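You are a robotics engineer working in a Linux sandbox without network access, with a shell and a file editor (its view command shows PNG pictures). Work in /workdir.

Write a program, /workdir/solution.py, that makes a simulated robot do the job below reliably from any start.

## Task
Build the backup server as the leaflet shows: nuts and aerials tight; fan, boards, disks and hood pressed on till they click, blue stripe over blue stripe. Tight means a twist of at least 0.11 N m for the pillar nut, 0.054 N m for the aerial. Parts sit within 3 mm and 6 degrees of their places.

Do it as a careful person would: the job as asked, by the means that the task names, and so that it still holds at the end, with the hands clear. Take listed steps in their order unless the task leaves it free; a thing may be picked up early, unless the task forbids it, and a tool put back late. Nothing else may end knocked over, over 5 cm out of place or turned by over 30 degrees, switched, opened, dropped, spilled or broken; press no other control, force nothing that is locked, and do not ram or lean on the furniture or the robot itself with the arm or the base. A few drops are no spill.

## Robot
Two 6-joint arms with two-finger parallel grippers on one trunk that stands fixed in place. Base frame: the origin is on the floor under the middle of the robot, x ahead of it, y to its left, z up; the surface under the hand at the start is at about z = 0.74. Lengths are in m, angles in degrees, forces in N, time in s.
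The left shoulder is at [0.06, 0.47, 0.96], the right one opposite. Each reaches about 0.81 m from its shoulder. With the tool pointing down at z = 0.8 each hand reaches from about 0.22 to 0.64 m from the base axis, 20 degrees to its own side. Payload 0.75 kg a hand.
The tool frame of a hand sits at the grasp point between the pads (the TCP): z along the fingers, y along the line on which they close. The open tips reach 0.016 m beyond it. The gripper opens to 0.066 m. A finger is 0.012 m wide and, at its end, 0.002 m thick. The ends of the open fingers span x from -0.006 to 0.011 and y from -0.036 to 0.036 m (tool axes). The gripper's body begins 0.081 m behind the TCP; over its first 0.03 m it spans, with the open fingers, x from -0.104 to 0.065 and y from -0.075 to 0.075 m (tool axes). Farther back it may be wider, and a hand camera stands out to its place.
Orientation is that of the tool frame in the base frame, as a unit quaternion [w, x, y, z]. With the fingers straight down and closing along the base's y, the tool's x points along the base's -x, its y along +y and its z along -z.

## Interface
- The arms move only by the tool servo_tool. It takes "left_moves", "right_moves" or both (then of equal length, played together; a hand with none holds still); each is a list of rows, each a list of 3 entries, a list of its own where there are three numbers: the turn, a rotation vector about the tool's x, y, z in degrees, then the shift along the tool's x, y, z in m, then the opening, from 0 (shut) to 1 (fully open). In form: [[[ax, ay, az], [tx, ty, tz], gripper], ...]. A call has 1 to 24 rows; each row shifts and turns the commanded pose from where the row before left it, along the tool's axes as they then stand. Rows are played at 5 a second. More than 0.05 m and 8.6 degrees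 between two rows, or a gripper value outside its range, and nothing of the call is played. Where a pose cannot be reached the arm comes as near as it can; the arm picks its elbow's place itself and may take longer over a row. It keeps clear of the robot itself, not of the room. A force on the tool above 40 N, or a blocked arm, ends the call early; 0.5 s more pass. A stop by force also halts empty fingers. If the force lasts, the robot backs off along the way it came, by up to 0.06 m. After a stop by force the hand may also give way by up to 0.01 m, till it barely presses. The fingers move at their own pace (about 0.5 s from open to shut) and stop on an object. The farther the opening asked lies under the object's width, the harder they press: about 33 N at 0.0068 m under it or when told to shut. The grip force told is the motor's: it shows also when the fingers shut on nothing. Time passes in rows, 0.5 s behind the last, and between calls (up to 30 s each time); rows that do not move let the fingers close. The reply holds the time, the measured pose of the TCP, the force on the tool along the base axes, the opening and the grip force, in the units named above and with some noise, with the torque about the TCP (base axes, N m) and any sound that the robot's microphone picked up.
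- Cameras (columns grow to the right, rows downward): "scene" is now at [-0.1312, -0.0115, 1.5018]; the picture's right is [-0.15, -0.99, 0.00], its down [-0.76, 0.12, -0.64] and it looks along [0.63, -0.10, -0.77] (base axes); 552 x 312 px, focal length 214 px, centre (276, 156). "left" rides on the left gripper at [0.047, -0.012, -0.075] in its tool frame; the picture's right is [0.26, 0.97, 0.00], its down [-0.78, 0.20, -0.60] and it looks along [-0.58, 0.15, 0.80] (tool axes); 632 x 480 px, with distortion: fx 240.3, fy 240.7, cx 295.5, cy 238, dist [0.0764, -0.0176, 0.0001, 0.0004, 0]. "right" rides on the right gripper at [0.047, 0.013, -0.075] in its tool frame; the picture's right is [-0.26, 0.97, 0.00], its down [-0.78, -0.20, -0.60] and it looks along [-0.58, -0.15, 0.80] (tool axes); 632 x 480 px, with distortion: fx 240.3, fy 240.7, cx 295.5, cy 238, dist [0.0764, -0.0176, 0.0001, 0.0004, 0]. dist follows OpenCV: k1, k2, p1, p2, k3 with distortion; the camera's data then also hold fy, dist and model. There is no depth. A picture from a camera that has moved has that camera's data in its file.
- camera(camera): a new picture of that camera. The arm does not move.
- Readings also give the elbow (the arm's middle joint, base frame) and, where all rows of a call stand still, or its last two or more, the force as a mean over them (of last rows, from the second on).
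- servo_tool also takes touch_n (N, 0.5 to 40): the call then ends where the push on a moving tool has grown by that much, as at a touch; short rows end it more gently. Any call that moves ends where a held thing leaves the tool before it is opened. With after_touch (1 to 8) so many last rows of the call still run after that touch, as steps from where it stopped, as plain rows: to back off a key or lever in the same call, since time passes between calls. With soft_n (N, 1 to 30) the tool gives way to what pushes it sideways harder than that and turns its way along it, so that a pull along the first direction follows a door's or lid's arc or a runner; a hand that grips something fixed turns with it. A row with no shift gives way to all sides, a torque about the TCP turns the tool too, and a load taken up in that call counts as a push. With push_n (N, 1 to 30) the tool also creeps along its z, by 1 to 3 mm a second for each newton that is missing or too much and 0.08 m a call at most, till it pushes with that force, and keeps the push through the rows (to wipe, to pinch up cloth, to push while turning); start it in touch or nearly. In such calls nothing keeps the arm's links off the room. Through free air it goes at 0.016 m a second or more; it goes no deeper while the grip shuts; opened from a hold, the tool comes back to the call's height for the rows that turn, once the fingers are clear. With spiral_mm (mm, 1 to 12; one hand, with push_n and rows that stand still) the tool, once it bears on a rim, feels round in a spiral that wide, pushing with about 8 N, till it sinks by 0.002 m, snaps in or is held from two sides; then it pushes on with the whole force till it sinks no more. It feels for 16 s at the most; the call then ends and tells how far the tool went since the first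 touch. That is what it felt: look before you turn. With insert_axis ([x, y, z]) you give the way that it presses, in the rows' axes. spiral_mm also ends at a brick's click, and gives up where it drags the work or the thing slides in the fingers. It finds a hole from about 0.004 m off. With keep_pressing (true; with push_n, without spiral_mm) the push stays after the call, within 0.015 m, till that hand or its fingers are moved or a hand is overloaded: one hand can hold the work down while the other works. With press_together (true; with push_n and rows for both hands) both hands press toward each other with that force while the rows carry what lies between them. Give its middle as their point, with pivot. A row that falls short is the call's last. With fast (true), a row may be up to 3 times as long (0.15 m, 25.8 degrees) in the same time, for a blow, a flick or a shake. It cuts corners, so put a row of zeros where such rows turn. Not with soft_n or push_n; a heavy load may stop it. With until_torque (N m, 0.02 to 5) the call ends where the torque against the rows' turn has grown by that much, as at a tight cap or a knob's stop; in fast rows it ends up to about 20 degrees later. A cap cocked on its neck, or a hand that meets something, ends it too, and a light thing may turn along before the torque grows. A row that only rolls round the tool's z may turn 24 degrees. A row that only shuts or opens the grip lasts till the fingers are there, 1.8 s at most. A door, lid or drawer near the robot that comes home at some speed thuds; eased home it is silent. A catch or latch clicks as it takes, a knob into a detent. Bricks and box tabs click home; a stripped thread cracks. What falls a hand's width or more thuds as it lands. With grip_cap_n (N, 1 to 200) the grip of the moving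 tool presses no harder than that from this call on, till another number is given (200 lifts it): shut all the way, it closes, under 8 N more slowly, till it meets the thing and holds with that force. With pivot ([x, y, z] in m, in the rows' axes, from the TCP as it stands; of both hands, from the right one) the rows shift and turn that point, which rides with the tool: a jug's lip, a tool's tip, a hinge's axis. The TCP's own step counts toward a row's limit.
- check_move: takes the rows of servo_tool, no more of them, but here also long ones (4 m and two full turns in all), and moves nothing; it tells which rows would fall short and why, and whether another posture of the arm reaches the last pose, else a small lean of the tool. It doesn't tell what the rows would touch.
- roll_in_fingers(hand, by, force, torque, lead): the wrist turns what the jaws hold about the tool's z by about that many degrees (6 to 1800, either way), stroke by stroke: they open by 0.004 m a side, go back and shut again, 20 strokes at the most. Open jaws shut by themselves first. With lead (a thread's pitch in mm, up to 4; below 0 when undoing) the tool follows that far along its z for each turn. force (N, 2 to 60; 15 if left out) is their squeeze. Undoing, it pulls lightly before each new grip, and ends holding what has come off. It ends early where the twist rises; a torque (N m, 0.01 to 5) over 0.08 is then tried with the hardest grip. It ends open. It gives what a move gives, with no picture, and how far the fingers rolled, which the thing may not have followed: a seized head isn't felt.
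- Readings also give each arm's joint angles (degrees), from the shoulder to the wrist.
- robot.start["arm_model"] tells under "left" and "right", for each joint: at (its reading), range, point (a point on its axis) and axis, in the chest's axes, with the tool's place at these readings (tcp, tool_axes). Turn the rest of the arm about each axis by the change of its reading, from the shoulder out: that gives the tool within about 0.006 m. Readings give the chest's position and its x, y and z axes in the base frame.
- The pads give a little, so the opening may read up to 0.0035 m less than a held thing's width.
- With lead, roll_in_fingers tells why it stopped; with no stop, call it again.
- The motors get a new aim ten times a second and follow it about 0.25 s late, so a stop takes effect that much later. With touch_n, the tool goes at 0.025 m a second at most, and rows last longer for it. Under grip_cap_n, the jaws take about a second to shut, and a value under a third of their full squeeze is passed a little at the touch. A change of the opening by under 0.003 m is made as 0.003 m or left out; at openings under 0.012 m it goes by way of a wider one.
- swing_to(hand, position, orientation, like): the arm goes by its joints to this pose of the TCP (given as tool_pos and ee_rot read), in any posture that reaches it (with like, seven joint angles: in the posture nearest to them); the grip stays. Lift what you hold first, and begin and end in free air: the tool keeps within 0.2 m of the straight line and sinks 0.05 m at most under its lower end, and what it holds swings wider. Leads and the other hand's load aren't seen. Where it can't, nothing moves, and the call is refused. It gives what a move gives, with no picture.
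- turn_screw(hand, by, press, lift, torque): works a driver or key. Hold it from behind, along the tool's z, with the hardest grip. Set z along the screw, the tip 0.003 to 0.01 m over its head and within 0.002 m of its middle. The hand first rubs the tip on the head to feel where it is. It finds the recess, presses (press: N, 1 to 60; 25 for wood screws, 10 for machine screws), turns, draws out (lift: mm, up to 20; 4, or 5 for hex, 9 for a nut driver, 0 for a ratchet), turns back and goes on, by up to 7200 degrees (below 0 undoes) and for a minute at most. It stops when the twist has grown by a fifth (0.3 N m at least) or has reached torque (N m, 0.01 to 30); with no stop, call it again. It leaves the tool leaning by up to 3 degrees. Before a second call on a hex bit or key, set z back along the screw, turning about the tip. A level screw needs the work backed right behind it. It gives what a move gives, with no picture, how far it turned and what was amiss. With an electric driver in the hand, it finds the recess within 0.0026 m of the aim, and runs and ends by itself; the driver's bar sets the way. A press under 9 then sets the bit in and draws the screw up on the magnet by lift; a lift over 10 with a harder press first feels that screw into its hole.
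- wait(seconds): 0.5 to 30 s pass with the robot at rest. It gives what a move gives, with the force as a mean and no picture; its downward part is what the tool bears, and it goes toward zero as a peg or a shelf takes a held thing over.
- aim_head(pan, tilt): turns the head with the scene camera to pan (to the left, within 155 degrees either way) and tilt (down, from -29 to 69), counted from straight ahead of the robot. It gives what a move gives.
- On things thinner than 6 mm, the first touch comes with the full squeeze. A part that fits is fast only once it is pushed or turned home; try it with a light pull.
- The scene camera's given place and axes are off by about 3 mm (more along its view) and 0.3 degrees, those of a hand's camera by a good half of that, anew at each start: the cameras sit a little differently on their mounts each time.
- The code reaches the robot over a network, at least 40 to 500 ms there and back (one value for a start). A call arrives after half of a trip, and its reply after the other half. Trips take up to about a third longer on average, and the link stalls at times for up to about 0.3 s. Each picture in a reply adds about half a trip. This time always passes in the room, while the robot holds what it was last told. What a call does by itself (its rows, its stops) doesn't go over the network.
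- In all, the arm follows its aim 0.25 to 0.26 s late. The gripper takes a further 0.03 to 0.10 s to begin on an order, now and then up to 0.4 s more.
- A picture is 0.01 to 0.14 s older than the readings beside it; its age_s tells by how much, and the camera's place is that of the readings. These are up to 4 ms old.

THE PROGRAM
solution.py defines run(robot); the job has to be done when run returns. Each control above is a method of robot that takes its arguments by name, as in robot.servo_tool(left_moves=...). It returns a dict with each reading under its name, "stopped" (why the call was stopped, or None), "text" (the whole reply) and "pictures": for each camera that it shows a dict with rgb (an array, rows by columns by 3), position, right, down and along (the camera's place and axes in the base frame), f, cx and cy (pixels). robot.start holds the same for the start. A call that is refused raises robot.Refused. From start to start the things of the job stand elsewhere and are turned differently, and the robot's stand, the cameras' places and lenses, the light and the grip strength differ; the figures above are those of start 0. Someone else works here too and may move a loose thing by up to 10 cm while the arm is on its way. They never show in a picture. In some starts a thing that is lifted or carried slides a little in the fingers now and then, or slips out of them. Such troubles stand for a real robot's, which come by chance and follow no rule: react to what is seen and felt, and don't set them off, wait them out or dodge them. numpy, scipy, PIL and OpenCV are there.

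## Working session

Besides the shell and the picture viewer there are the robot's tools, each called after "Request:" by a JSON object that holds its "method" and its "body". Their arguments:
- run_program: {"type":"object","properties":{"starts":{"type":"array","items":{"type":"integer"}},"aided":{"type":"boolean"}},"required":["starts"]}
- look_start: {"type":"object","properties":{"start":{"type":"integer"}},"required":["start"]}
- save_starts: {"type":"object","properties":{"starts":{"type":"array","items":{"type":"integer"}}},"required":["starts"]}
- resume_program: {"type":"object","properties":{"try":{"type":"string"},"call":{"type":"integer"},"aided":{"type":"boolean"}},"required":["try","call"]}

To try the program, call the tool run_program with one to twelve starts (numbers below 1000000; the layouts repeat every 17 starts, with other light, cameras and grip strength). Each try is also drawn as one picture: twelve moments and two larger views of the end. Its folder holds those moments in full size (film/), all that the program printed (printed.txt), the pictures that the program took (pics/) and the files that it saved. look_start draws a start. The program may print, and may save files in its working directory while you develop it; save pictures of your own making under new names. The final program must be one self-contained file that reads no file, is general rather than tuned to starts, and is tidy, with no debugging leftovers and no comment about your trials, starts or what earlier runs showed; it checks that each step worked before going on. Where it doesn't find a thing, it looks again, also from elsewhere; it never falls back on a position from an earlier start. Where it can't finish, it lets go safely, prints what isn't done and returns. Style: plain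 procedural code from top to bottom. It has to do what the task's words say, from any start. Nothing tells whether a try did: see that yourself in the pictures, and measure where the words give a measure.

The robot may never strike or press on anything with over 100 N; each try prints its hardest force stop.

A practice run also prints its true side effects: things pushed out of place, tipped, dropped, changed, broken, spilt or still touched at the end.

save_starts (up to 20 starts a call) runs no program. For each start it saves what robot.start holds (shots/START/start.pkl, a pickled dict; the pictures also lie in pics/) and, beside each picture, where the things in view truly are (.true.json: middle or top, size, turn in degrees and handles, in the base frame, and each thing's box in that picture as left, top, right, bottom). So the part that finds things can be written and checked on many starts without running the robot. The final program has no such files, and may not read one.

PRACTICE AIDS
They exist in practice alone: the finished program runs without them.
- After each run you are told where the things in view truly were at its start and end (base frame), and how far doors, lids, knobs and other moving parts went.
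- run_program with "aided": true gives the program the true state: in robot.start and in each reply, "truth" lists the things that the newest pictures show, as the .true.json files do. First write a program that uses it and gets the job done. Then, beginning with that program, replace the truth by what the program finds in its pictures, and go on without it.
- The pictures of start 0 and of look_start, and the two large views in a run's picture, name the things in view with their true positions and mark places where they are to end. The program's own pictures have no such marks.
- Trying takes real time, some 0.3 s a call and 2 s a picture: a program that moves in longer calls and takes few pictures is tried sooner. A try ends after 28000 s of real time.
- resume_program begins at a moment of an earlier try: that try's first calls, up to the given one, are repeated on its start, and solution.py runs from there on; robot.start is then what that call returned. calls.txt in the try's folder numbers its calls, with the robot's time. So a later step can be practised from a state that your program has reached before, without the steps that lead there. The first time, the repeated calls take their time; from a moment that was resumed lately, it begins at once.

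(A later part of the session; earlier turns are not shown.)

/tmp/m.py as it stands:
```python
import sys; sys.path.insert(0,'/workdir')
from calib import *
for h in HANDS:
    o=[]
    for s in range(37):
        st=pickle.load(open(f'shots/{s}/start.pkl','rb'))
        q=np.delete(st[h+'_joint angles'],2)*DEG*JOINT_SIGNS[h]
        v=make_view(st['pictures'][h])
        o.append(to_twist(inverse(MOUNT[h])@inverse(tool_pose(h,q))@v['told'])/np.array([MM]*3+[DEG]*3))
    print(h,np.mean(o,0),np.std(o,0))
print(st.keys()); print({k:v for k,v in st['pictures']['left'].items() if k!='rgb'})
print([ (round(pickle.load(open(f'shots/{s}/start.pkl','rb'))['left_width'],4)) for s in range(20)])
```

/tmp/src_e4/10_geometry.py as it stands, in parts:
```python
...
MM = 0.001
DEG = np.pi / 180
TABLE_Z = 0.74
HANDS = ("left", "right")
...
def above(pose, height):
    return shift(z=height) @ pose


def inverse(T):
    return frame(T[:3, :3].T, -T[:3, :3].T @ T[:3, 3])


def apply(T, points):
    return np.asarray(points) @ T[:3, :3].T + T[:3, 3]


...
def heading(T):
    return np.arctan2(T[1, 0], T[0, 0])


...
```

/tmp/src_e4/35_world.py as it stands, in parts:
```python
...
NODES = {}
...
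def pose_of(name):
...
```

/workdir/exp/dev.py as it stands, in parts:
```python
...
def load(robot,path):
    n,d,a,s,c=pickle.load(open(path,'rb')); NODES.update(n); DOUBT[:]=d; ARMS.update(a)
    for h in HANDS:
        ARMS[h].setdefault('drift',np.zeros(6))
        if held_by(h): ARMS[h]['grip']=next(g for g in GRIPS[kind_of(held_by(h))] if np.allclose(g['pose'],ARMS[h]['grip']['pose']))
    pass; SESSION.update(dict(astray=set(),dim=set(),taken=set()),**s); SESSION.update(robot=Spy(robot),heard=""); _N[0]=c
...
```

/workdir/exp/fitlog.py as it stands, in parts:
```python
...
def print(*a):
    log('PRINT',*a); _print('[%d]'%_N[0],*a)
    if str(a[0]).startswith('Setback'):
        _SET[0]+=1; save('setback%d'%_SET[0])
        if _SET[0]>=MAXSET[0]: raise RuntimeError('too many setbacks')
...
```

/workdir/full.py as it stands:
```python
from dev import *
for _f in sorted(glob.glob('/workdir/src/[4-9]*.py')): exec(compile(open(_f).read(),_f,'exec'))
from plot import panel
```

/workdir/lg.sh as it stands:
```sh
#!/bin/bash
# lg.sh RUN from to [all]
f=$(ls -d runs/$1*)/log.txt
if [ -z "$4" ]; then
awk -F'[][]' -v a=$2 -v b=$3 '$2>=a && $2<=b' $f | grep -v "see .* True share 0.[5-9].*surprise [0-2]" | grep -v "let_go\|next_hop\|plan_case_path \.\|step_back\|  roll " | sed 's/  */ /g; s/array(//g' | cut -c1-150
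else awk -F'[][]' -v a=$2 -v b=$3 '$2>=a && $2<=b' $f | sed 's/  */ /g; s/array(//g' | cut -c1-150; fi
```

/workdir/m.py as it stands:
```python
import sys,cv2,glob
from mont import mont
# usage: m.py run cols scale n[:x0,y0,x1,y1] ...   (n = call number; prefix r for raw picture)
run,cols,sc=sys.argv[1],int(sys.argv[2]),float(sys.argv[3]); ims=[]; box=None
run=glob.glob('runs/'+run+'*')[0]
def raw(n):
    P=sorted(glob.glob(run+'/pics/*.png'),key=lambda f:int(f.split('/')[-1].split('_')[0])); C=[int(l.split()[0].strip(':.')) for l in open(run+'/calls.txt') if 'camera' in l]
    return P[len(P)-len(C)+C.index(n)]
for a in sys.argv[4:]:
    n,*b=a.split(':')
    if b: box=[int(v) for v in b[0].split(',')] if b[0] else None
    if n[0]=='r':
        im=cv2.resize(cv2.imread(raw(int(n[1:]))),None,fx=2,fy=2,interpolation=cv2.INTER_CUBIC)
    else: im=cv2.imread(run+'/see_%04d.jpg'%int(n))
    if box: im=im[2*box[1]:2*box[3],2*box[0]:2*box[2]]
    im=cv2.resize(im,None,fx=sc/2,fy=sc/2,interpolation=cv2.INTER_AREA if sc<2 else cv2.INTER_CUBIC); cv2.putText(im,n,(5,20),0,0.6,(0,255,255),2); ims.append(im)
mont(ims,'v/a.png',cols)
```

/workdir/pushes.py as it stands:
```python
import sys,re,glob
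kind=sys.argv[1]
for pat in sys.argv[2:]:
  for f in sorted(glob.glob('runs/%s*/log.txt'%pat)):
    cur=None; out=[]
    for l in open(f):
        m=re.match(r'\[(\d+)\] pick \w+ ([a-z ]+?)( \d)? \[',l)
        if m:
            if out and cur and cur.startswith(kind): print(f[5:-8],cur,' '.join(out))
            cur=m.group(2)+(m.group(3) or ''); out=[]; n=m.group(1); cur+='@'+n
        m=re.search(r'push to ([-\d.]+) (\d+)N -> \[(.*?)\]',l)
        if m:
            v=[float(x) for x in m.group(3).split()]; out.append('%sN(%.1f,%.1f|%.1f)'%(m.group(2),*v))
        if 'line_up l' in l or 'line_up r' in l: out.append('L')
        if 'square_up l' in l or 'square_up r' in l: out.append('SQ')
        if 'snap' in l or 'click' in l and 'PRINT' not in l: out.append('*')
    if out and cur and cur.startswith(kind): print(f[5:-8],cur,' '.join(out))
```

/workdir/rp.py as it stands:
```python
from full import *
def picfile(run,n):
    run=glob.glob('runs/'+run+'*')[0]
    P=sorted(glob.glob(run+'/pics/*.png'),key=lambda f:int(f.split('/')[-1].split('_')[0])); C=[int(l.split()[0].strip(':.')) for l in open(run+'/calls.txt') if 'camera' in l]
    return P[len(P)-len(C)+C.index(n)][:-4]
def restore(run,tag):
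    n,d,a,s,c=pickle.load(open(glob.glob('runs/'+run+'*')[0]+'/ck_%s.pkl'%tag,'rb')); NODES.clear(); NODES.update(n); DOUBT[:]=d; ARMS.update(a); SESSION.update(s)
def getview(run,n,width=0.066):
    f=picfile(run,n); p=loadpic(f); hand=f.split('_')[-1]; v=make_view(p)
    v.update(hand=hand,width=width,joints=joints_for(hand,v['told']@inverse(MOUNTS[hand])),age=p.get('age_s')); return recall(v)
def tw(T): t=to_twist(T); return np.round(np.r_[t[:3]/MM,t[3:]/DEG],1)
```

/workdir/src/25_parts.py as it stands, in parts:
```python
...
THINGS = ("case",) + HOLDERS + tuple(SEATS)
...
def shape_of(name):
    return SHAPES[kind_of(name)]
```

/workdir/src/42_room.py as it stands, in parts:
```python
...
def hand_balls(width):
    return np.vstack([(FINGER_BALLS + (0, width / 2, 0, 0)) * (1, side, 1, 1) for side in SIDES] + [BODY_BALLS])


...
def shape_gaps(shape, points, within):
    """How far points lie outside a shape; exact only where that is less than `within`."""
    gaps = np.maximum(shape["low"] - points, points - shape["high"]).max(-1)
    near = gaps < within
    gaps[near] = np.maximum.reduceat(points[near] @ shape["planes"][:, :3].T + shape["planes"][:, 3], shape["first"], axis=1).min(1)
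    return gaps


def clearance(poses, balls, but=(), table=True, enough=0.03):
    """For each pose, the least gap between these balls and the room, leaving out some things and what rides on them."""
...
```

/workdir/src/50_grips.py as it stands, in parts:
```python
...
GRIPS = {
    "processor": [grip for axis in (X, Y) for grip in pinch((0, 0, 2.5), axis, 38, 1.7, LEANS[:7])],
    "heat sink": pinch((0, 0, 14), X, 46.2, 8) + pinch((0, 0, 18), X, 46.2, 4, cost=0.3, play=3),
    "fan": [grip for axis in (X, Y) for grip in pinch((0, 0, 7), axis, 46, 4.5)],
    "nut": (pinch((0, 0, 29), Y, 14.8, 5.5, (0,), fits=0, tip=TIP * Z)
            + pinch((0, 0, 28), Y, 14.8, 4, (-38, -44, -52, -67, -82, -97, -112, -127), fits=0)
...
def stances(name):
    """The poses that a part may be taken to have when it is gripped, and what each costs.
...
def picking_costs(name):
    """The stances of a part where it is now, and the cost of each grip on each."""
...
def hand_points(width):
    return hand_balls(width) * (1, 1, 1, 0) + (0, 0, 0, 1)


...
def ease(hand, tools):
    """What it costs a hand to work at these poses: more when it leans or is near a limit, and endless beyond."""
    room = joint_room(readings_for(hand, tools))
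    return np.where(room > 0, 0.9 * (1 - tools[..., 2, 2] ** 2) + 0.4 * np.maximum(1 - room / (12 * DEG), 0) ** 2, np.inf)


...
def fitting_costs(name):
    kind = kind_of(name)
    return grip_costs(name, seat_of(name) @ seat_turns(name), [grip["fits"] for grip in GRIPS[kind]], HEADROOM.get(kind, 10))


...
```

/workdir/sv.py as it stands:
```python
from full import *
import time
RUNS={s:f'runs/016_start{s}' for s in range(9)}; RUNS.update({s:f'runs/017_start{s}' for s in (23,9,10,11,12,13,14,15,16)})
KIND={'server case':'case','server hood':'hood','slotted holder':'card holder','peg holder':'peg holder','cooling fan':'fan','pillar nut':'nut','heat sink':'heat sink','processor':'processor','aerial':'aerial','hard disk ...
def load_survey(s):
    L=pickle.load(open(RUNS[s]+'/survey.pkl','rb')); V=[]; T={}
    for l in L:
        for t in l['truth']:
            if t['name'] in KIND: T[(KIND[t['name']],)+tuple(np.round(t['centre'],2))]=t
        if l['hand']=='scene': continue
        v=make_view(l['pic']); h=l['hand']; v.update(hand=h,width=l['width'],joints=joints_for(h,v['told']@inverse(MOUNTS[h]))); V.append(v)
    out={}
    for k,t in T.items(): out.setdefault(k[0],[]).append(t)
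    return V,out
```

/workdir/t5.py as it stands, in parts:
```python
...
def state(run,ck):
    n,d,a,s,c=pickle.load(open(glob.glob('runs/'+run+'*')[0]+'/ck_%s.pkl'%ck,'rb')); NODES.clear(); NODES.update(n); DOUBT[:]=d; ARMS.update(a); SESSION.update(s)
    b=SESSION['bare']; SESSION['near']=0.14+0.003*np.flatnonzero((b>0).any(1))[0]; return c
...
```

```bash
cd /workdir && awk '/BUILT hood/{f=1} f' runs/048_start59/log.txt | sed 's/  */ /g' | cut -c1-160 | grep -v "next_hop\|CHECKP" | head -62
```

```text
[592] BUILT hood True calls 35 real 49 true [0.43, 0.134, 0.802] yaw 26.0 tilt 0 est-true [ 1. -2. -1.]
[592] pick left aerial 1 [ 334 -115 754 -83 0] lean -20 w 10 at [ 0. 0. 55.]
[598] see peg holder True share 0.55 n 143 surprise 2.2 [-0.1 0.2 0.6 -0.1 -0.6 0.2]
[598] see aerial 1 True share 0.63 n 27 surprise 0.7 [-0. -0. -0.1 -0.4 0.6 -0. ]
[600] see peg holder True share 0.57 n 147 surprise 1.3 [-0. 0. 0.2 -0. -0.2 0. ]
[600] see aerial 1 True share 0.63 n 32 surprise 0.8 [-0. 0. -0. 0. 0.1 -0. ]
[610] pick done 17s ('F [ 2.3 -2.9 -0.4] T [ 0.09 -0.01 -0.01] w 8.5 sq 33', array([-1.9, 0. , 1.4, 0. , -0.1, 0. ]))
[612] see aerial 1 True share 0.43 n 21 surprise 1.9 [ 0.9 -0.7 -0.5 -0.8 -1.3 0. ]
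[612] held aerial 1 [-2.6 -0.1 1.9 -0.7 1.2 -0.2] true [0.337, -0.117, 0.832] yaw -83.0 tilt 1 est-true [ 1. -3. 0.]
[612] line_up left [-75 52 89 -90 0] 0.0118
[614] see aerial 1 True share 0.38 n 19 surprise 0.5 [ 0. -0.1 -0.1 -0.1 -0. 0. ]
[614] see hood True share 0.81 n 762 surprise 1.7 [-1.1 1.1 0.2 0.5 0.4 0.1]
[614] held aerial 1 [-2.7 -0.2 2. -0.8 1.3 -0.3] true [0.34, 0.146, 0.926] yaw -64.0 tilt 0 est-true [ 1. -2. -1.]
[616] see aerial 1 True share 0.46 n 19 surprise 0.5 [ 0. -0.1 -0.1 -0.1 -0. 0. ]
[616] see hood True share 0.74 n 591 surprise 1.1 [-0.3 0.3 -0.3 0.2 0.1 -0. ]
[616] held aerial 1 [-2.7 -0.2 2.1 -0.9 1.3 -0.3] true [0.341, 0.149, 0.894] yaw -64.0 tilt 2 est-true [ 1. -3. -1.]
[616] line_up done 6s [-2.7 -0.2 2.1 -0.9 1.3 -0.3]
[617] push to 5.3 2N -> [ 3. -0.6 6.6] [-0.3 -0.2 0.5] F [-1.3 0.8 7.8] T [0.04 0.08 0.04] w 8.5 sq 33
[619] push to 3.3 2N -> [ 1.3 -3.6 6.2] [-0. -0.7 0.7] F [-0.8 -0.1 7.3] T [-0.12 -0.12 0.09] w 8.5 sq 33
[621] push to 3.3 2N -> [-0.9 1.2 2.4] [-0.1 -0. 0.3] F [-0.4 -0.8 4.7] T [-0.04 -0.02 0.05] w 8.5 sq 33
[621] start_thread left [-76 53 89 -90 0]
[622] push to 3.4 0N -> [ 0.6 -3.8 10. ] [ 0.6 -0.6 -0.4] F [ 1. -0.8 -1.8] T [ 0.02 0.04 -0.03] w 8.5 sq 33
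[622] let_go left hood
[624] let_go done 2s F [-0.5 1.1 -1.5] T [-0.03 -0.01 -0.04] w 19.5 sq 0
[625] start_thread done 4s F [-0.3 -0.3 -2.7] T [-0.03 -0.05 -0.01] w 19.5 sq 0
[625] pick left aerial 1 [341 145 841 26 1] lean 0 w 9 at [ 0. 0. 68.]
[630] see hood True share 0.80 n 544 surprise 1.8 [-0.6 1.3 1. 0.2 -0.2 -0.4]
[630] see aerial 1 False share 0.02 n 53 surprise 0.8 [-0.2 -0.2 0. -0. -0. 0.1]
[632] see hood True share 0.80 n 588 surprise 0.8 [ 0.3 0.1 0.4 0. -0.1 -0. ]
[632] see aerial 1 False share 0.05 n 62 surprise 0.8 [-0.2 -0.2 0.1 0.1 -0.1 0. ]
[639] lose aerial 1
[639] PRINT Setback with the aerial 1: the aerial 1 is not where it was
[639] step_back
[640] find aerial 1
[657] find done 19s (array([355., 140., 841.]), 'true [0.37, 0.106, 0.842] yaw -156.0 tilt 93 est-true [-15. 34. 41.]')
[657] pick left aerial 1 [355 140 841 27 1] lean 0 w 9 at [ 0. 0. 68.]
[660] see hood True share 0.84 n 576 surprise 0.8 [ 0.8 0.6 0.2 -0. -0.2 -0.1]
[660] see aerial 1 False share 0.12 n 54 surprise 3.4 [-1.8 -6. -0.1 0.1 0. -2.4]
[662] see hood True share 0.77 n 714 surprise 0.8 [ 0.1 -0.4 -0. -0.1 -0. -0. ]
[662] see aerial 1 False share 0.09 n 70 surprise 3.4 [-1.8 -6.1 -0.1 0. 0. -2.4]
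[669] lose aerial 1
[669] PRINT Setback with the aerial 1: the aerial 1 is not where it was
[669] step_back
[670] find aerial 1
[686] find done 15s (array([355., 139., 841.]), 'true [0.37, 0.106, 0.842] yaw -156.0 tilt 93 est-true [-14. 33. 41.]')
[686] pick left aerial 1 [355 139 841 26 1] lean 0 w 9 at [ 0. 0. 68.]
[690] see hood True share 0.80 n 572 surprise 1.6 [-0.1 0.7 1.1 0.2 -0.3 -0.1]
[690] see aerial 1 False share 0.15 n 59 surprise 2.4 [-1.6 -3.5 -0.1 -0. -0.1 -0.7]
[692] see hood True share 0.81 n 600 surprise 1.0 [ 0.3 0.3 0.1 0.1 -0.2 0.1]
[692] see aerial 1 False share 0.14 n 69 surprise 1.9 [ 2. -2.1 -0.1 -0. -0. -0.4]
[695] lose aerial 1
[695] PRINT Setback with the aerial 1: the aerial 1 is not where it was
[695] step_back
[696] find aerial 1
[713] find done 18s (array([356., 139., 841.]), 'true [0.37, 0.106, 0.842] yaw -156.0 tilt 93 est-true [-14. 33. 41.]')
[713] pick left aerial 1 [356 139 841 26 1] lean 0 w 9 at [ 0. 0. 68.]
[716] see hood True share 0.83 n 590 surprise 0.9 [ 1.4 0.2 0. -0. -0.2 -0. ]
[716] see aerial 1 False share 0.10 n 54 surprise 3.3 [-2.4 -4.8 -0.1 -0. 0.1 -0.5]
[718] see hood True share 0.76 n 706 surprise 0.6 [ 0. -0.2 0.1 -0.1 -0. 0. ]
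[718] see aerial 1 False share 0.09 n 69 surprise 3.5 [-2.7 -5. -0.1 0. 0.1 -0.5]
[721] lose aerial 1
[721] PRINT Setback with the aerial 1: the aerial 1 is not where it was
```

```bash
cd /workdir && grep -v "  see \|carrying\|next_hop\|let_go" runs/048_start56/log.txt | sed 's/  */ /g' | cut -c1-150 | grep -v "push to\|held \|line_up\|CHECKP" | tail -42; python3 - <<'E'
import sys; sys.path.insert(0,'.')
from t5 import *
state('048_start56','setback1')
for n in THINGS:
    if NODES[n]['parent'] is None: T=pose_of(n); print(n,np.round(T[:3,3]/MM),round(heading(T)/DEG),np.round(T[:3,2],2))
E
```

```text
[214] pick left case [402 29 740 87 0] lean 0 w 16 at [45. 0. 22.]
[221] pick done 8s ('F [ 2.1 -1. 6.5] T [0.21 0.1 0. ] w 16.1 sq 33', array([-0.2, -0. , -0.9, -0. , 0.1, -0. ]))
[225] lose case
[225] PRINT Setback with the nut 1: the case is not where it was
[225] step_back
[230] find case
[247] find done 18s (array([423., 30., 740.]), 'true [0.419, 0.033, 0.757] yaw 87.0 tilt 0 est-true [ 4. -3. 1.]')
[247] plan_case_path . -0.8
[247] plan_case_path done 5s 
[247] PRINT Setback with the nut 1: no grip leads the nut 1 to its seat
[247] step_back
[247] plan_case_path . 3
[247] plan_case_path done 6s 
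[247] draw_case .
[247] pick left case [423 30 740 87 0] lean 0 w 16 at [45. 0. 22.]
[255] pick done 14s ('F [-2.5 1.2 4.7] T [-0.19 -0.07 0.02] w 16.1 sq 33', array([ 1.1, 0. , -0.1, -0. , 0.2, 0. ]))
[264] draw_case done 26s (array([-1.1, 0.2, 0. , -0. , 0. , -0.7]), 'true [0.396, 0.033, 0.757] yaw 88.0 tilt 0 est-true [ 3. -2. 0.]')
[264] PRINT Setback with the nut 1: no grip leads the nut 1 to its seat
[264] step_back
[264] plan_case_path . -0.8
[264] plan_case_path done 5s 
[264] PRINT Setback with the nut 1: no grip leads the nut 1 to its seat
[264] step_back
[264] plan_case_path . 3
[264] plan_case_path done 5s 
[264] draw_case .
[264] pick left case [399 31 740 87 0] lean 0 w 16 at [45. 0. 22.]
[271] pick done 12s ('F [-0.8 2.3 3.5] T [-0.14 -0.37 0.02] w 16.1 sq 33', array([-0.1, 0. , 0.5, 0. , -0.1, -0. ]))
[280] draw_case done 24s (array([-0.8, -0.8, -0. , -0. , 0. , -0.1]), 'true [0.411, 0.034, 0.757] yaw 88.0 tilt 0 est-true [ 3. -2. 0.]')
[280] PRINT Setback with the nut 1: no grip leads the nut 1 to its seat
[280] step_back
[280] plan_case_path . -0.8
[280] plan_case_path done 5s 
[280] PRINT Setback with the nut 1: no grip leads the nut 1 to its seat
[280] step_back
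[280] plan_case_path . 3
[280] plan_case_path done 6s 
[280] draw_case .
[280] pick left case [414 32 740 87 0] lean 0 w 16 at [45. 0. 22.]
[289] pick done 13s ('F [ 1.7 -2.1 -0.3] T [-0.26 -0.04 -0.09] w 16.1 sq 33', array([ 0. , 0. , -0.7, -0. , -0.1, -0. ]))
[298] draw_case done 25s (array([-2.3, -0. , -0. , -0. , 0. , -0.7]), 'true [0.395, 0.036, 0.757] yaw 88.0 tilt 0 est-true [ 3. -2. 0.]')
[298] PRINT Setback with the nut 1: no grip leads the nut 1 to its seat
case [402.  29. 740.] 87 [ 0. -0.  1.]
card holder [470. 185. 740.] -90 [ 0. -0.  1.]
peg holder [ 409. -197.  740.] -96 [-0.  0.  1.]
nut 1 [ 372. -300.  758.] -42 [-0.8  0.6 -0.3]
nut 2 [340. -87. 745.] -105 [-0.2 -1.   0.1]
fan [476. 293. 740.] 15 [ 0. -0.  1.]
hood [ 571. -241.  740.] -7 [ 0. -0.  1.]
```

```bash
cd /workdir && awk '/BUILT aerial 1/{f=1} f' runs/048_start58/log.txt | sed 's/  */ /g' | cut -c1-160 | grep -v "CHECKP\| see " | head -30; cat t_plan.py | head -50
```

```text
[717] BUILT aerial 1 True calls 93 real 111 true [0.294, 0.139, 0.882] yaw -94.0 tilt 0 est-true [ 4. 4. -2.]
[717] next_hop aerial 2 . .
[717] next_hop done 3s 
[717] pick right aerial 2 [ 348 -231 754 -37 0] lean -40 w 10 at [ 0. 0. 55.]
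[728] pick done 12s ('F [0.8 2.3 0.1] T [-0.01 -0.04 0.07] w 8.6 sq 33', array([-0.4, -0. , -0.5, -0. , -0.3, 0. ]))
[730] held aerial 2 [-1.7 0.2 0.4 0.5 0.9 0.5] true [0.343, -0.234, 0.827] yaw -82.0 tilt 1 est-true [ 8. 4. -1.]
[730] line_up right [75 52 89 45 0] 0.0118
[732] held aerial 2 [-2.5 0.3 0.3 0.8 1.8 0.7] true [0.434, 0.122, 0.917] yaw -6.0 tilt 2 est-true [4. 3. 3.]
[732] PRINT Setback with the aerial 2: a place is beyond the right hand's reach
[732] step_back
[732] plan_case_path . 3
[732] plan_case_path done 1s 
[732] next_hop aerial 2 . .
[732] next_hop done 0s 
[732] line_up right [75 52 89 45 0] 0.0118
[732] PRINT Setback with the aerial 2: a place is beyond the right hand's reach
[732] step_back
[732] next_hop aerial 2 . .
[732] next_hop done 0s 
[732] line_up right [75 52 89 45 0] 0.0118
[732] PRINT Setback with the aerial 2: a place is beyond the right hand's reach
[732] step_back
[732] plan_case_path . 3
[732] plan_case_path done 1s 
[732] next_hop aerial 2 . .
[732] next_hop done 0s 
[732] line_up right [75 52 89 45 0] 0.0118
[732] PRINT Setback with the aerial 2: a place is beyond the right hand's reach
[732] step_back
[732] next_hop aerial 2 . .
from full import *
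import time
ORDER=list(SEATS)
def loadw(s):
    n,d,S=pickle.load(open(f'/tmp/world{s}.pkl','rb')); NODES.clear(); NODES.update(n); DOUBT[:]=d; SESSION.update(S)
def picture(extra=(),label=''):
    sc=1.6; im=np.dstack([np.where(SESSION['bare']>0,255,200)]*3).astype(np.uint8)[::-1,::-1]; im=cv2.resize(im,None,fx=sc,fy=sc)
    px=lambda p:(int((CELLS[0,-1,1]-p[1])/CELL*sc),int((CELLS[-1,0,0]-p[0])/CELL*sc))
    for sy,c in((0.47,(255,0,0)),(-0.47,(0,0,255))): cv2.circle(im,px((0.06,sy)),int(0.585/CELL*sc),c,1,cv2.LINE_AA)
    def box(n,T,col):
        sh=shape_of(n); c=apply(T,sh['low']+(sh['high']-sh['low'])*np.array(list(np.ndindex(2,2,2))))
        cv2.polylines(im,[cv2.convexHull(np.array([px(p) for p in c]))],True,col,1,cv2.LINE_AA)
        if n in('case','hood'): cv2.line(im,px(apply(T,[-.03,-.0735,0])),px(apply(T,[.03,-.0735,0])),(255,0,0),3)
    for n in THINGS:
        if n in NODES: box(n,pose_of(n),(0,0,0))
    for n,T,col in extra: box(n,T,col)
    cv2.putText(im,label,(5,20),0,0.6,(0,0,0),2); return im
def simulate(s,verbose=True):
    loadw(s); t0=time.time(); ex=[]; out=[]; base=pickle.dumps(NODES); hops=0
    def slide(names):
        nonlocal hops
        path=plan_case_path(names); out.append('CASE->%.2f,%.2f,%d'%(*path[-1][:2,3],heading(path[-1])/DEG))
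        for n in sorted([n for n in THINGS if n in NODES and movable(n)],key=lambda n:'nut' in n):
            beside=room_beside(path,n)
            if footprint_room(n,pose_of(n),beside)<0.004:
                here=NODES['case']['pose']; NODES['case']['pose']=path[-1]; 
                if SEATS[n][0]!='case':
                    sk=NODES['heat sink']; NODES['heat sink']=dict(parent='case',pose=SEATS['heat sink'][1])
                f=fitting_costs(n); NODES['case']['pose']=here
                if SEATS[n][0]!='case': NODES['heat sink']=sk
                st,h,g,T=next_hop(n,f,np.minimum(beside,room_map([n]))); NODES[n].update(pose=T,parent=None); ex.append((n,T,(0,150,255))); out.append('clear %s:%s%d'%(n,h[0],g['lean'])); hops+=1
        NODES['case']['pose']=path[-1]; ex.append(('case',path[-1],(0,160,0)))
    try:
        slide(ORDER)
        for i,n in enumerate(ORDER):
            try: next_hop(n,fitting_costs(n))
            except Trouble: out.append('RESLIDE'); slide([n]*3+ORDER[i+1:])
            txt=n[:4]+':'
            for k in range(6):
                st,h,g,T=next_hop(n,fitting_costs(n)); txt+='%s%d,'%(h[0],g['lean']); hops+=1
                if T is None: NODES[n].update(parent=SEATS[n][0],pose=SEATS[n][1]); break
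                NODES[n].update(pose=T,parent=None); ex.append((n,T,(255,0,255)))
            out.append(txt)
    except Trouble as e: out.append('!!!! '+str(e))
    print(s,' '.join(out),'hops',hops,'t',round(time.time()-t0),flush=True)
    NODES.update(pickle.loads(base)); return picture(ex,str(s))
if __name__=='__main__':
    for s in map(int,sys.argv[1:]): cv2.imwrite(f'/tmp/plan{s}.png',simulate(s))
```

```bash
cd /workdir && grep -v "carrying\|next_hop\|let_go" runs/048_start56/log.txt | sed 's/  */ /g' | cut -c1-150 | grep -v "push to\|line_up\|CHECKP" | grep -n "nut\|PRINT\|BUILT" | head -40; grep "PRINT" runs/048_start56/log.txt | head -3
```

```text
65:[146] see nut 2 True share 0.58 n 73 surprise 1.9 [-1.1 -0.7 0.6 -0.5 -0.8 -0.3]
79:[165] BUILT processor True calls 146 real 190 true [0.412, -0.011, 0.76] yaw 82.0 tilt 0 est-true [ 3. -1. -0.]
95:[198] BUILT heat sink True calls 33 real 33 true [0.411, -0.01, 0.775] yaw 82.0 tilt 0 est-true [ 4. -2. 0.]
107:[214] PRINT Setback with the nut 1: no grip leads the nut 1 to its seat
121:[225] PRINT Setback with the nut 1: the case is not where it was
128:[247] PRINT Setback with the nut 1: no grip leads the nut 1 to its seat
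141:[264] PRINT Setback with the nut 1: no grip leads the nut 1 to its seat
145:[264] PRINT Setback with the nut 1: no grip leads the nut 1 to its seat
158:[280] PRINT Setback with the nut 1: no grip leads the nut 1 to its seat
162:[280] PRINT Setback with the nut 1: no grip leads the nut 1 to its seat
175:[298] PRINT Setback with the nut 1: no grip leads the nut 1 to its seat
[214] PRINT Setback with the nut 1: no grip leads the nut 1 to its seat
[225] PRINT Setback with the nut 1: the case is not where it was
[247] PRINT Setback with the nut 1: no grip leads the nut 1 to its seat
```

View /workdir/runs/048_start56/film.png

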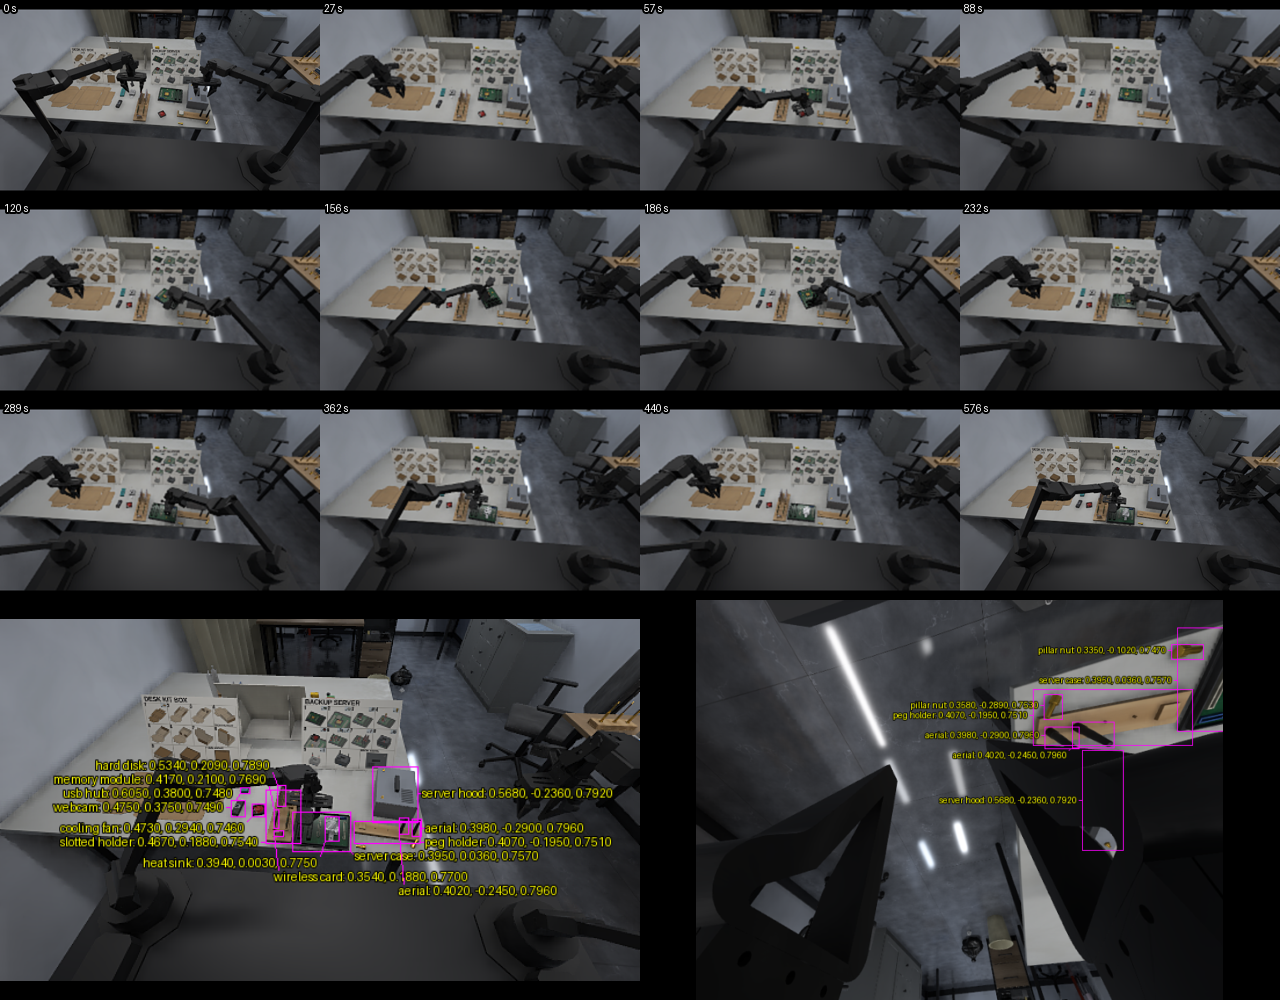

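```bash
cd /workdir && cat > t6.py <<'E'
from t5 import *
import full
state('048_start56','setback1')
n='nut 1'
T=pose_of(n); print('base',T[:3,3]/MM,'head',apply(T,[0,0,.028])/MM, 'in holder',apply(inverse(pose_of('peg holder')),[T[:3,3],apply(T,[0,0,.028])])/MM)
poses,extra=stances(n); grips=GRIPS['nut']
_,now=picking_costs(n); print('finite',np.isfinite(now).sum())
for s,h,g in np.argwhere(np.isfinite(now))[:20]: print(s,h,grips[g]['lean'],grips[g]['width'],now[s,h,g])
rows=[]
for i,g in enumerate(grips):
    tools=poses@g['pose']; balls=hand_balls(g['opening'])
    e=np.array([np.maximum(ease(h,tools),ease(h,above(tools,0.01))) for h in HANDS]).min(0)
    low=(tools[:,2,:3]@balls[:,:3].T-balls[:,3]).min(1)+tools[:,2,3]-TABLE_Z
    gaps=clearance(tools,balls,[n],table=False,enough=0.01)
    fingers=np.einsum("sij,bj->sbi", inverse(pose_of(n)) @ poses @ g["pose"], hand_points(g["opening"])); own=shape_gaps(shape_of(n), fingers[..., :3], 1).min(1)
    for s in range(len(poses)): rows.append((min(low[s]+1.5*MM,gaps[s]+MM,own[s]-2*MM)/MM,e[s],g['lean'],g['width']/MM,s,low[s]/MM,gaps[s]/MM,own[s]/MM,np.arccos(-tools[s,2,2])/DEG))
rows=[r for r in rows if np.isfinite(r[1])]; rows.sort(key=lambda r:-r[0])
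for r in rows[:12]: print(np.array(r))
f=fitting_costs(n); print('fit',np.isfinite(f).sum(),[(h,grips[g]['lean']) for h,g in np.argwhere(np.isfinite(f.min(0)))])
E
python3 t6.py; python3 m.py 048_start56 2 3 r12:150,0,400,200 r14
```

```text
base [ 371.8 -299.8  758.1] head [ 350.7 -283.4  749.7] in holder [[105.9 -26.1  18.3]
 [ 91.8 -48.8  10. ]]
finite 202
0 1 -67 0.0148 0.3783614304314316
0 1 -67 0.0148 0.3783614304314316
0 1 -82 0.0148 0.16582863427803524
0 1 -82 0.0148 0.16582863427803524
0 1 -97 0.0148 0.029439326081888706
0 1 -97 0.0148 0.06994830452489222
0 1 -112 0.0148 0.4561196558271577
0 1 -82 0.0148 0.4658286342780352
0 1 -82 0.0148 0.4658286342780352
0 1 -60 0.0148 0.787965886944178
0 1 -82 0.0148 0.4658286342780352
0 1 -82 0.0148 0.4658286342780352
0 1 -104 0.0148 0.3032025660950222
0 1 -104 0.0148 1.0460939646609766
0 1 -97 0.009000000000000001 0.5880936716251994
0 1 -97 0.009000000000000001 0.5577933069286313
1 1 -52 0.0148 1.5181180124693048
1 1 -67 0.0148 0.6783614304314316
1 1 -67 0.0148 0.6783614304314316
1 1 -82 0.0148 0.4658286342780352
[  6.2   0.2 -82.   14.8   0.    4.7   7.3  11.1  25.4]
[  6.2   0.2 -82.   14.8   2.    4.7  10.    8.4  25.4]
[  6.2   0.2 -82.   14.8   0.    4.7   6.5  11.1  25.4]
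[  6.1   0.2 -82.   14.8   2.    4.7  10.    8.1  25.4]
[  4.6   0.2 -82.   14.8   1.    4.7   3.6   8.5  25.4]
[  4.2   0.2 -82.   14.8   1.    4.7   3.2   8.2  25.4]
[  3.9   0.2 -82.   14.8   4.    4.7   7.3   5.9  25.4]
[  3.8   0.2 -82.   14.8   4.    4.7  10.    5.8  25.4]
[   3.2    0.  -112.    14.8    7.     2.7    6.5    5.2   11.3]
[  3.1   0.2 -82.   14.8   0.    3.8   8.6   5.1  25.4]
[  3.1   0.  -97.   14.8   0.    4.8   2.9   5.1  10.4]
[  3.1   0.2 -82.   14.8   0.    3.8   9.8   5.1  25.4]
fit 0 []Traceback (most recent call last):
  File "/workdir/m.py", line 13, in <module>
    im=cv2.resize(cv2.imread(raw(int(n[1:]))),None,fx=2,fy=2,interpolation=cv2.INTER_CUBIC)
                             ~~~^^^^^^^^^^^^
  File "/workdir/m.py", line 8, in raw
    return P[len(P)-len(C)+C.index(n)]
                           ~~~~~~~^^^
ValueError: 12 is not in list
```

```bash
cd /workdir && python3 pushes.py disk 048 047 | cut -c1-420; python3 - <<'E'
import pickle
s=pickle.load(open('/workdir/shots/0/start.pkl','rb'))
print([j['range'] for j in s['arm_model']['left']['joints']] if 'joints' in s['arm_model']['left'] else s['arm_model']['left'])
E
```

```text
048_start53 disk 1@506 L 0N(0.6,-0.3|14.6) 3N(1.6,-0.3|14.5) 0N(1.7,-2.7|16.2) 0N(-0.2,0.9|14.9) 3N(-0.0,1.0|7.5) 3N(0.3,0.9|0.5) 9N(0.8,0.3|-0.4) 14N(0.3,0.5|-0.3) 19N(0.3,0.6|-0.5) 24N(0.2,1.2|-0.5) * 29N(0.5,0.7|-1.6)
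048_start53 disk 2@542 L 0N(0.7,-1.8|14.6) 3N(1.3,-1.1|7.0) 3N(1.2,-1.1|2.1) 9N(1.4,-1.1|-0.8) 14N(1.4,-1.1|-0.8) 19N(1.4,-1.2|-0.8) * 24N(1.2,-0.1|-1.7)
048_start55 disk 1@499 L 0N(0.4,-0.1|14.7) 3N(-0.3,0.8|13.8) 0N(-0.1,-2.5|15.0) 3N(-0.1,-1.6|11.8) 3N(-0.5,-1.1|8.4) 3N(-0.6,-0.9|5.4) 9N(-0.6,-1.1|5.3) 14N(-0.7,-1.3|5.2) 19N(-0.6,-1.2|5.1) 24N(-0.6,-1.3|4.9) 29N(-0.6,-1.6|3.7) 33N(-0.6,-2.2|2.5) L 0N(-0.2,1.0|13.0) 3N(-0.2,2.8|4.7) 9N(-0.3,1.8|2.0) 14N(-0.3,1.8|1.9) 19N(-0.6,1.2|1.9) 24N(-0.5,1.2|1.8) 29N(-0.5,0.9|1.0) 33N(-0.5,1.2|0.8)
048_start55 disk 1@552 9N(-0.2,-0.4|-0.0) 14N(-0.2,3.2|-0.2) 19N(-0.1,1.8|-0.5) 24N(0.1,1.2|-0.4) 29N(-0.0,1.1|-0.5) 33N(0.2,0.8|-0.4)
048_start55 disk 1@570 9N(-0.5,0.4|0.0) 14N(-0.1,0.6|0.1) 19N(-0.0,0.8|-0.2) 24N(0.2,0.6|-0.2) 29N(0.1,0.8|-0.3) 33N(0.2,1.0|-0.4)
048_start55 disk 1@588 9N(-0.0,0.8|-0.3) 14N(-0.0,0.7|-0.3) 19N(-0.0,-0.3|-0.2) 24N(-0.2,2.1|-0.5) 29N(-0.6,0.3|-0.4) 33N(-0.3,0.4|-0.5)
048_start55 disk 1@607 9N(0.1,0.5|-0.1) 14N(0.4,0.5|-0.2) 19N(0.4,2.2|-0.2) 24N(0.3,2.2|-0.4) 29N(0.3,2.1|-0.5) 33N(0.2,0.1|-0.2)
048_start55 disk 1@625 9N(0.1,-0.0|-0.1) 14N(-0.1,0.3|0.1) 19N(-0.0,0.8|0.0) 24N(-0.1,-0.0|-0.0) 29N(0.0,2.4|-1.0) 33N(0.1,2.8|-1.2)
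048_start58 disk 1@527 L 0N(0.5,-0.1|13.4) 3N(0.0,0.5|5.2) 9N(1.2,-0.2|3.7) * 14N(0.8,-0.4|2.8)
048_start58 disk 2@557 L 0N(-0.4,1.0|13.6) 3N(-0.7,0.7|6.1) 3N(-0.0,0.7|-0.1) 9N(0.3,-0.1|-0.4) 14N(0.6,-0.1|-0.7) 19N(-0.2,0.9|-0.6) * 24N(0.6,1.0|-1.4)
048_start59 disk 1@494 L 0N(0.1,1.0|11.2) 3N(-0.2,1.6|1.8) 9N(0.2,0.9|-0.4) 14N(0.0,1.8|-0.3) * 19N(0.2,1.8|-1.8)
048_start59 disk 2@526 L 0N(-0.3,-0.2|12.3) 3N(-0.0,0.7|2.5) 9N(0.1,-0.1|-0.4) 14N(-0.0,0.2|-0.1) * 19N(-0.1,0.8|-1.4)
048_start60 disk 1@504 L 0N(-1.0,0.8|14.1) 3N(0.3,0.3|13.4) 0N(0.6,1.6|14.9) 3N(1.1,1.9|14.5) 0N(1.9,2.4|15.7) 3N(2.6,4.7|15.4) SQ L 0N(0.5,0.5|15.3) 3N(1.4,1.8|15.3) 0N(-1.4,2.7|16.6) 0N(0.1,0.4|14.8) 3N(1.3,1.4|15.2) SQ L 0N(-0.7,-0.7|15.7) 3N(0.3,1.4|9.9) 3N(-0.2,0.2|2.4) 9N(-0.3,0.4|0.8) * 14N(0.0,1.1|-0.6)
048_start60 disk 2@584 L 0N(0.3,-0.7|11.5) 3N(0.3,-0.3|4.2) 9N(0.0,-0.4|-0.7) 14N(0.9,0.4|-0.7) 19N(-0.0,-0.3|-0.5) * 24N(0.0,0.3|-1.5)
047_start51 disk 1@583 L 0N(0.7,-0.3|15.0) 3N(0.1,1.4|9.1) 3N(0.4,1.2|3.3) 9N(0.0,1.2|-0.5) 14N(0.2,1.2|-0.2) 19N(0.3,1.1|-0.4) 24N(0.6,1.1|-0.6) 29N(1.3,0.8|-0.6) * 33N(0.4,1.4|-1.7)
047_start51 disk 2@614 L 0N(0.3,0.3|14.9) 3N(0.3,0.6|6.7) 3N(0.3,0.9|0.4) 9N(0.1,1.1|0.4) * 14N(0.2,1.4|-0.8)
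047_start53 disk 1@520 L 0N(1.1,-1.1|14.6) 3N(2.1,-1.2|14.3) 3N(2.1,-1.3|14.2) 3N(1.7,-1.0|14.0) 5N(1.6,-0.9|13.9) 8N(1.7,-0.8|13.7) 0N(1.1,-0.7|14.4) 3N(1.0,-0.6|13.4) 3N(1.3,-0.5|13.4) 3N(1.2,-0.5|13.2) 5N(1.5,3.7|9.0) 8N(1.9,6.5|5.4) 9N(4.0,1.7|4.6) 14N(3.6,1.5|4.4) 19N(3.6,1.6|4.4) 24N(3.5,1.2|3.8) 29N(3.4,1.4|3.3) 33N(3.1,0.9|-0.1)
047_start53 disk 1@570 9N(0.7,-0.3|0.3) 14N(0.8,0.1|-0.1) 19N(0.7,-0.2|-0.2) 24N(0.7,-0.0|-0.4) 29N(0.7,-0.1|-0.3) 33N(0.6,-0.0|-0.6)
047_start53 disk 1@588 9N(0.3,-0.1|-0.1) 14N(0.9,-0.3|-0.5) 19N(1.2,-0.0|-0.6) 24N(0.4,-0.4|-0.4) 29N(0.7,-0.3|-0.5) 33N(0.3,-0.3|-0.4)
047_start53 disk 1@611 9N(0.4,-0.1|0.0) 14N(0.5,-0.1|-0.1) 19N(0.5,0.0|-0.1) 24N(0.4,0.1|-0.2) 29N(0.6,-0.4|-0.2) 33N(0.6,0.2|-0.5)
047_start53 disk 1@629 9N(-0.2,0.7|-0.0) 14N(0.7,0.3|-0.2) 19N(0.5,0.6|-0.4) 24N(0.3,0.3|-0.4) 29N(0.6,0.1|-0.7) 33N(0.4,0.4|-0.7)
047_start53 disk 1@647 9N(0.3,0.2|-0.4) 14N(0.8,0.3|-0.9) 19N(0.3,-0.1|-1.0) 24N(0.5,0.0|-1.2) 29N(0.3,-0.0|-1.1) 33N(0.4,-0.0|-1.1)
047_start53 disk 1@666 9N(0.3,0.1|-0.1) 14N(0.1,-0.1|-0.1) 19N(0.2,-0.0|-0.2) 24N(0.2,0.2|-0.1) 29N(0.4,-0.2|-0.2) 33N(0.3,0.0|-0.4)
047_start53 disk 1@684 9N(0.5,-0.6|-0.3) 14N(0.5,-0.6|-0.4) 19N(0.4,-0.7|-0.4) 24N(0.3,-0.6|-0.3) 29N(0.2,-0.7|-0.4) 33N(0.4,-0.7|-0.4)
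047_start54 disk 1@582 L 0N(-0.2,-0.1|13.8) 3N(0.2,0.4|7.1) 3N(0.1,-0.0|0.1) 9N(-0.1,-0.1|-0.0) 14N(0.1,-0.2|0.0) 19N(0.0,0.0|-0.3) * 24N(0.1,0.6|-1.3)
047_start54 disk 2@615 L 0N(0.0,0.0|13.2) 3N(0.8,0.5|5.8) 9N(0.4,0.1|-0.4) 14N(-0.2,-0.4|-0.3) 19N(0.4,0.4|-0.4) * 24N(0.2,0.8|-1.6)
047_start55 disk 1@509 L 0N(0.7,0.3|14.3) 3N(-0.2,1.3|13.1) 3N(-0.2,1.3|13.0) 3N(-0.2,1.3|12.8) 5N(-0.2,1.4|12.7) 8N(-0.2,8.8|4.6) 9N(-0.6,8.8|3.9) 14N(-0.6,8.7|3.9) 19N(-0.5,8.6|3.8) 24N(-0.3,8.1|3.1) 29N(-0.3,7.7|1.5) 33N(-0.4,7.1|-1.0)
047_start55 disk 1@546 9N(-0.0,-0.5|0.3) 14N(0.1,-0.5|-0.1) 19N(-0.1,-0.7|-0.0) 24N(-0.2,-0.5|-0.0) 29N(0.3,-0.7|-0.1) 33N(0.1,-0.5|-0.4)
047_start55 disk 1@565 9N(-0.4,-0.5|0.2) 14N(0.0,-0.7|0.3) 19N(-0.0,-0.9|-0.1) 24N(-0.0,-0.9|0.1) 29N(0.0,-0.7|-0.2) 33N(0.0,-0.9|-0.1)
047_start55 disk 1@583 9N(-0.2,-0.2|-0.2) 14N(-0.3,-0.5|-0.1) 19N(-0.3,-0.4|-0.3) 24N(-0.4,-0.4|-0.3) 29N(-0.3,-0.2|-0.5) 33N(-0.4,-0.6|-0.5)
047_start55 disk 1@601 9N(0.3,-0.5|0.2) 14N(-0.1,-0.2|-0.2) 19N(0.1,-0.7|-0.1) 24N(-0.0,-0.4|-0.4) 29N(-0.1,-0.5|-0.3) 33N(0.1,-0.4|-0.5)
047_start55 disk 1@619 9N(-0.0,-0.8|0.6) 14N(-0.1,-0.6|0.1) 19N(-0.2,-0.9|0.3) 24N(-0.4,-0.7|0.1) 29N(-0.3,-0.6|0.2) 33N(-0.3,-0.7|-0.0)
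047_start55 disk 1@637 9N(-0.2,-0.3|-0.0) 14N(-0.1,-0.3|0.0) 19N(0.0,-0.3|-0.1) 24N(-0.0,-0.5|-0.1) 29N(-0.2,-0.4|-0.3) 33N(-0.3,-0.7|-0.2)
047_start55 disk 1@655 9N(-0.3,-0.7|0.2) 14N(-0.5,-0.6|0.0) 19N(-0.3,-0.5|0.5) 24N(-0.4,-0.6|0.0) 29N(-0.5,-0.7|-0.0) 33N(-0.5,-0.7|-0.1)
{'at': [50.86, 11.39, 0.0, 77.78, 0.12, 92.13, 50.58], 'range': [[-175.0, 175.0], [-104.0, 70.0], [0.0, 0.0], [2.0, 178.0], [-175.0, 175.0], [-105.0, 126.0], [-175.0, 175.0]], 'point': [[0.06, 0.47, -0.048], [0.06, 0.47, 0.0], [0.06, 0.47, 0.0], [0.1342, 0.3788, 0.2823], [0.2605, 0.2237, 0.2852], [0.3236, 0.1461, 0.2867], [0.3219, 0.1478, 0.1819]], 'axis': [[0.0, 0.0, -1.0], [0.7756, 0.6312, 0.0], [0.0, 0.0, 0.0], [0.7756, 0.6312, 0.0], [-0.6312, 0.7755, -0.0144], [0.7756, 0.6312, -0.0022], [0.0161, -0.0163, 0.9997]], 'slides': [False, False, False, False, False, False, False], 'tcp': [0.3205, 0.1494, 0.087], 'tool_axes': [[-0.9999, 0.0039, 0.0154], [0.0042, 0.9999, 0.0163], [-0.0153, 0.0163, -0.9998]]}
```

```bash
cd /workdir && cat rp.py | head -30; ./lg.sh 048_start55 480 535 all | grep -v "push to" | cut -c1-170 | head -30; ls runs/048_start55/ck*
```

```text
from full import *
def picfile(run,n):
    run=glob.glob('runs/'+run+'*')[0]
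    P=sorted(glob.glob(run+'/pics/*.png'),key=lambda f:int(f.split('/')[-1].split('_')[0])); C=[int(l.split()[0].strip(':.')) for l in open(run+'/calls.txt') if 'camera' in l]
    return P[len(P)-len(C)+C.index(n)][:-4]
def restore(run,tag):
    n,d,a,s,c=pickle.load(open(glob.glob('runs/'+run+'*')[0]+'/ck_%s.pkl'%tag,'rb')); NODES.clear(); NODES.update(n); DOUBT[:]=d; ARMS.update(a); SESSION.update(s)
def getview(run,n,width=0.066):
    f=picfile(run,n); p=loadpic(f); hand=f.split('_')[-1]; v=make_view(p)
    v.update(hand=hand,width=width,joints=joints_for(hand,v['told']@inverse(MOUNTS[hand])),age=p.get('age_s')); return recall(v)
def tw(T): t=to_twist(T); return np.round(np.r_[t[:3]/MM,t[3:]/DEG],1)
[481] held memory 2 [-0.8 -0. -0.2 -0. 0. 0. ] true [0.452, 0.284, 0.8] yaw -95.0 tilt 2 est-true [ 3. 1. -0.]
[481] line_up left [13 0 12 0 0] 0.0101
[484] see case True share 0.54 n 701 surprise 0.8 [ 0. -0.3 -0. 0.1 0.2 0.2]
[484] held memory 2 [-0.8 -0. -0.2 -0. 0. 0. ] true [0.405, 0.174, 0.807] yaw 79.0 tilt 0 est-true [ 2. 1. -0.]
[486] see case True share 0.49 n 649 surprise 0.5 [-0. -0.1 -0.1 0. 0. 0. ]
[486] held memory 2 [-0.8 -0. -0.2 -0. 0. 0. ] true [0.406, 0.175, 0.781] yaw 80.0 tilt 1 est-true [ 2. 1. -0.]
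[487] line_up done 12s [-0.8 -0. -0.2 -0. 0. 0. ]
[495] <servo_tool> None ['heard: snap']
[495] let_go left case
[497] let_go done 2s F [-0.6 -0.3 -0.6] T [0.03 0.03 0.05] w 10.9 sq 0
[499] see case True share 0.54 n 664 surprise 0.5 [-0. -0.2 -0. -0. 0. -0. ]
[499] BUILT memory 2 True calls 28 real 42 true [0.405, 0.174, 0.767] yaw 79.0 tilt 0 est-true [2. 1. 1.]
[499] CHECKPOINT done memory 2 call 499
[499] next_hop disk 1 . .
[499] next_hop done 0s 
[499] pick left disk 1 [576 319 753 -95 0] lean 0 w 10 at [ 0. 0. 60.]
[503] see card holder True share 0.44 n 284 surprise 1.3 [-0.3 -0.4 0.1 -0. 0.4 -0.1]
[503] see disk 1 True share 0.48 n 149 surprise 1.4 [-0.6 -0.1 -0.1 0.2 -0.4 0.2]
[505] see card holder True share 0.46 n 268 surprise 0.9 [-0.1 0. -0.2 0.1 0.2 -0. ]
[505] see disk 1 True share 0.39 n 185 surprise 0.9 [ 0.2 0.1 -0. 0. -0.3 -0. ]
[511] pick done 10s ('F [ 7.2 -1.6 0.4] T [-0.07 -0.04 0.03] w 8.8 sq 31', [ 1.1, 0. , 1.9, 0. , 0.4, -0. ]))
[513] held disk 1 [ 1.1 0. 1.9 0. 0.4 -0. ] true [0.573, 0.317, 0.82] yaw -96.0 tilt 0 est-true [ 3. 2. -1.]
[513] line_up left [45 0 12 0 0] 0.0201
[516] see case True share 0.59 n 508 surprise 0.4 [-0.1 -0.2 0.2 0.1 0. 0.1]
[516] held disk 1 [ 1.1 0. 1.9 0. 0.4 -0. ] true [0.414, 0.205, 0.837] yaw 79.0 tilt 1 est-true [ 0. 1. -1.]
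[518] see case True share 0.53 n 516 surprise 0.5 [-0. -0.1 0.1 0.1 -0. 0. ]
[518] held disk 1 [ 1.1 0. 1.9 0. 0.4 -0. ] true [0.412, 0.205, 0.811] yaw 79.0 tilt 0 est-true [ 1. 1. -1.]
[519] line_up done 10s [ 1.1 0. 1.9 0. 0.4 -0. ]
[532] PRINT Setback with the disk 1: the disk 1 does not go down
[532] CHECKPOINT setback2 call 532
runs/048_start55/ck_done_fan.pkl
runs/048_start55/ck_done_heat_sink.pkl
runs/048_start55/ck_done_memory_1.pkl
runs/048_start55/ck_done_memory_2.pkl
runs/048_start55/ck_done_nut_1.pkl
runs/048_start55/ck_done_nut_2.pkl
runs/048_start55/ck_done_processor.pkl
runs/048_start55/ck_done_wireless_card.pkl
runs/048_start55/ck_setback1.pkl
runs/048_start55/ck_setback2.pkl
runs/048_start55/ck_setback3.pkl
runs/048_start55/ck_setback4.pkl
runs/048_start55/ck_setback5.pkl
runs/048_start55/ck_setback6.pkl
runs/048_start55/ck_setback7.pkl
runs/048_start55/ck_setback8.pkl
runs/048_start55/ck_survey.pkl
```

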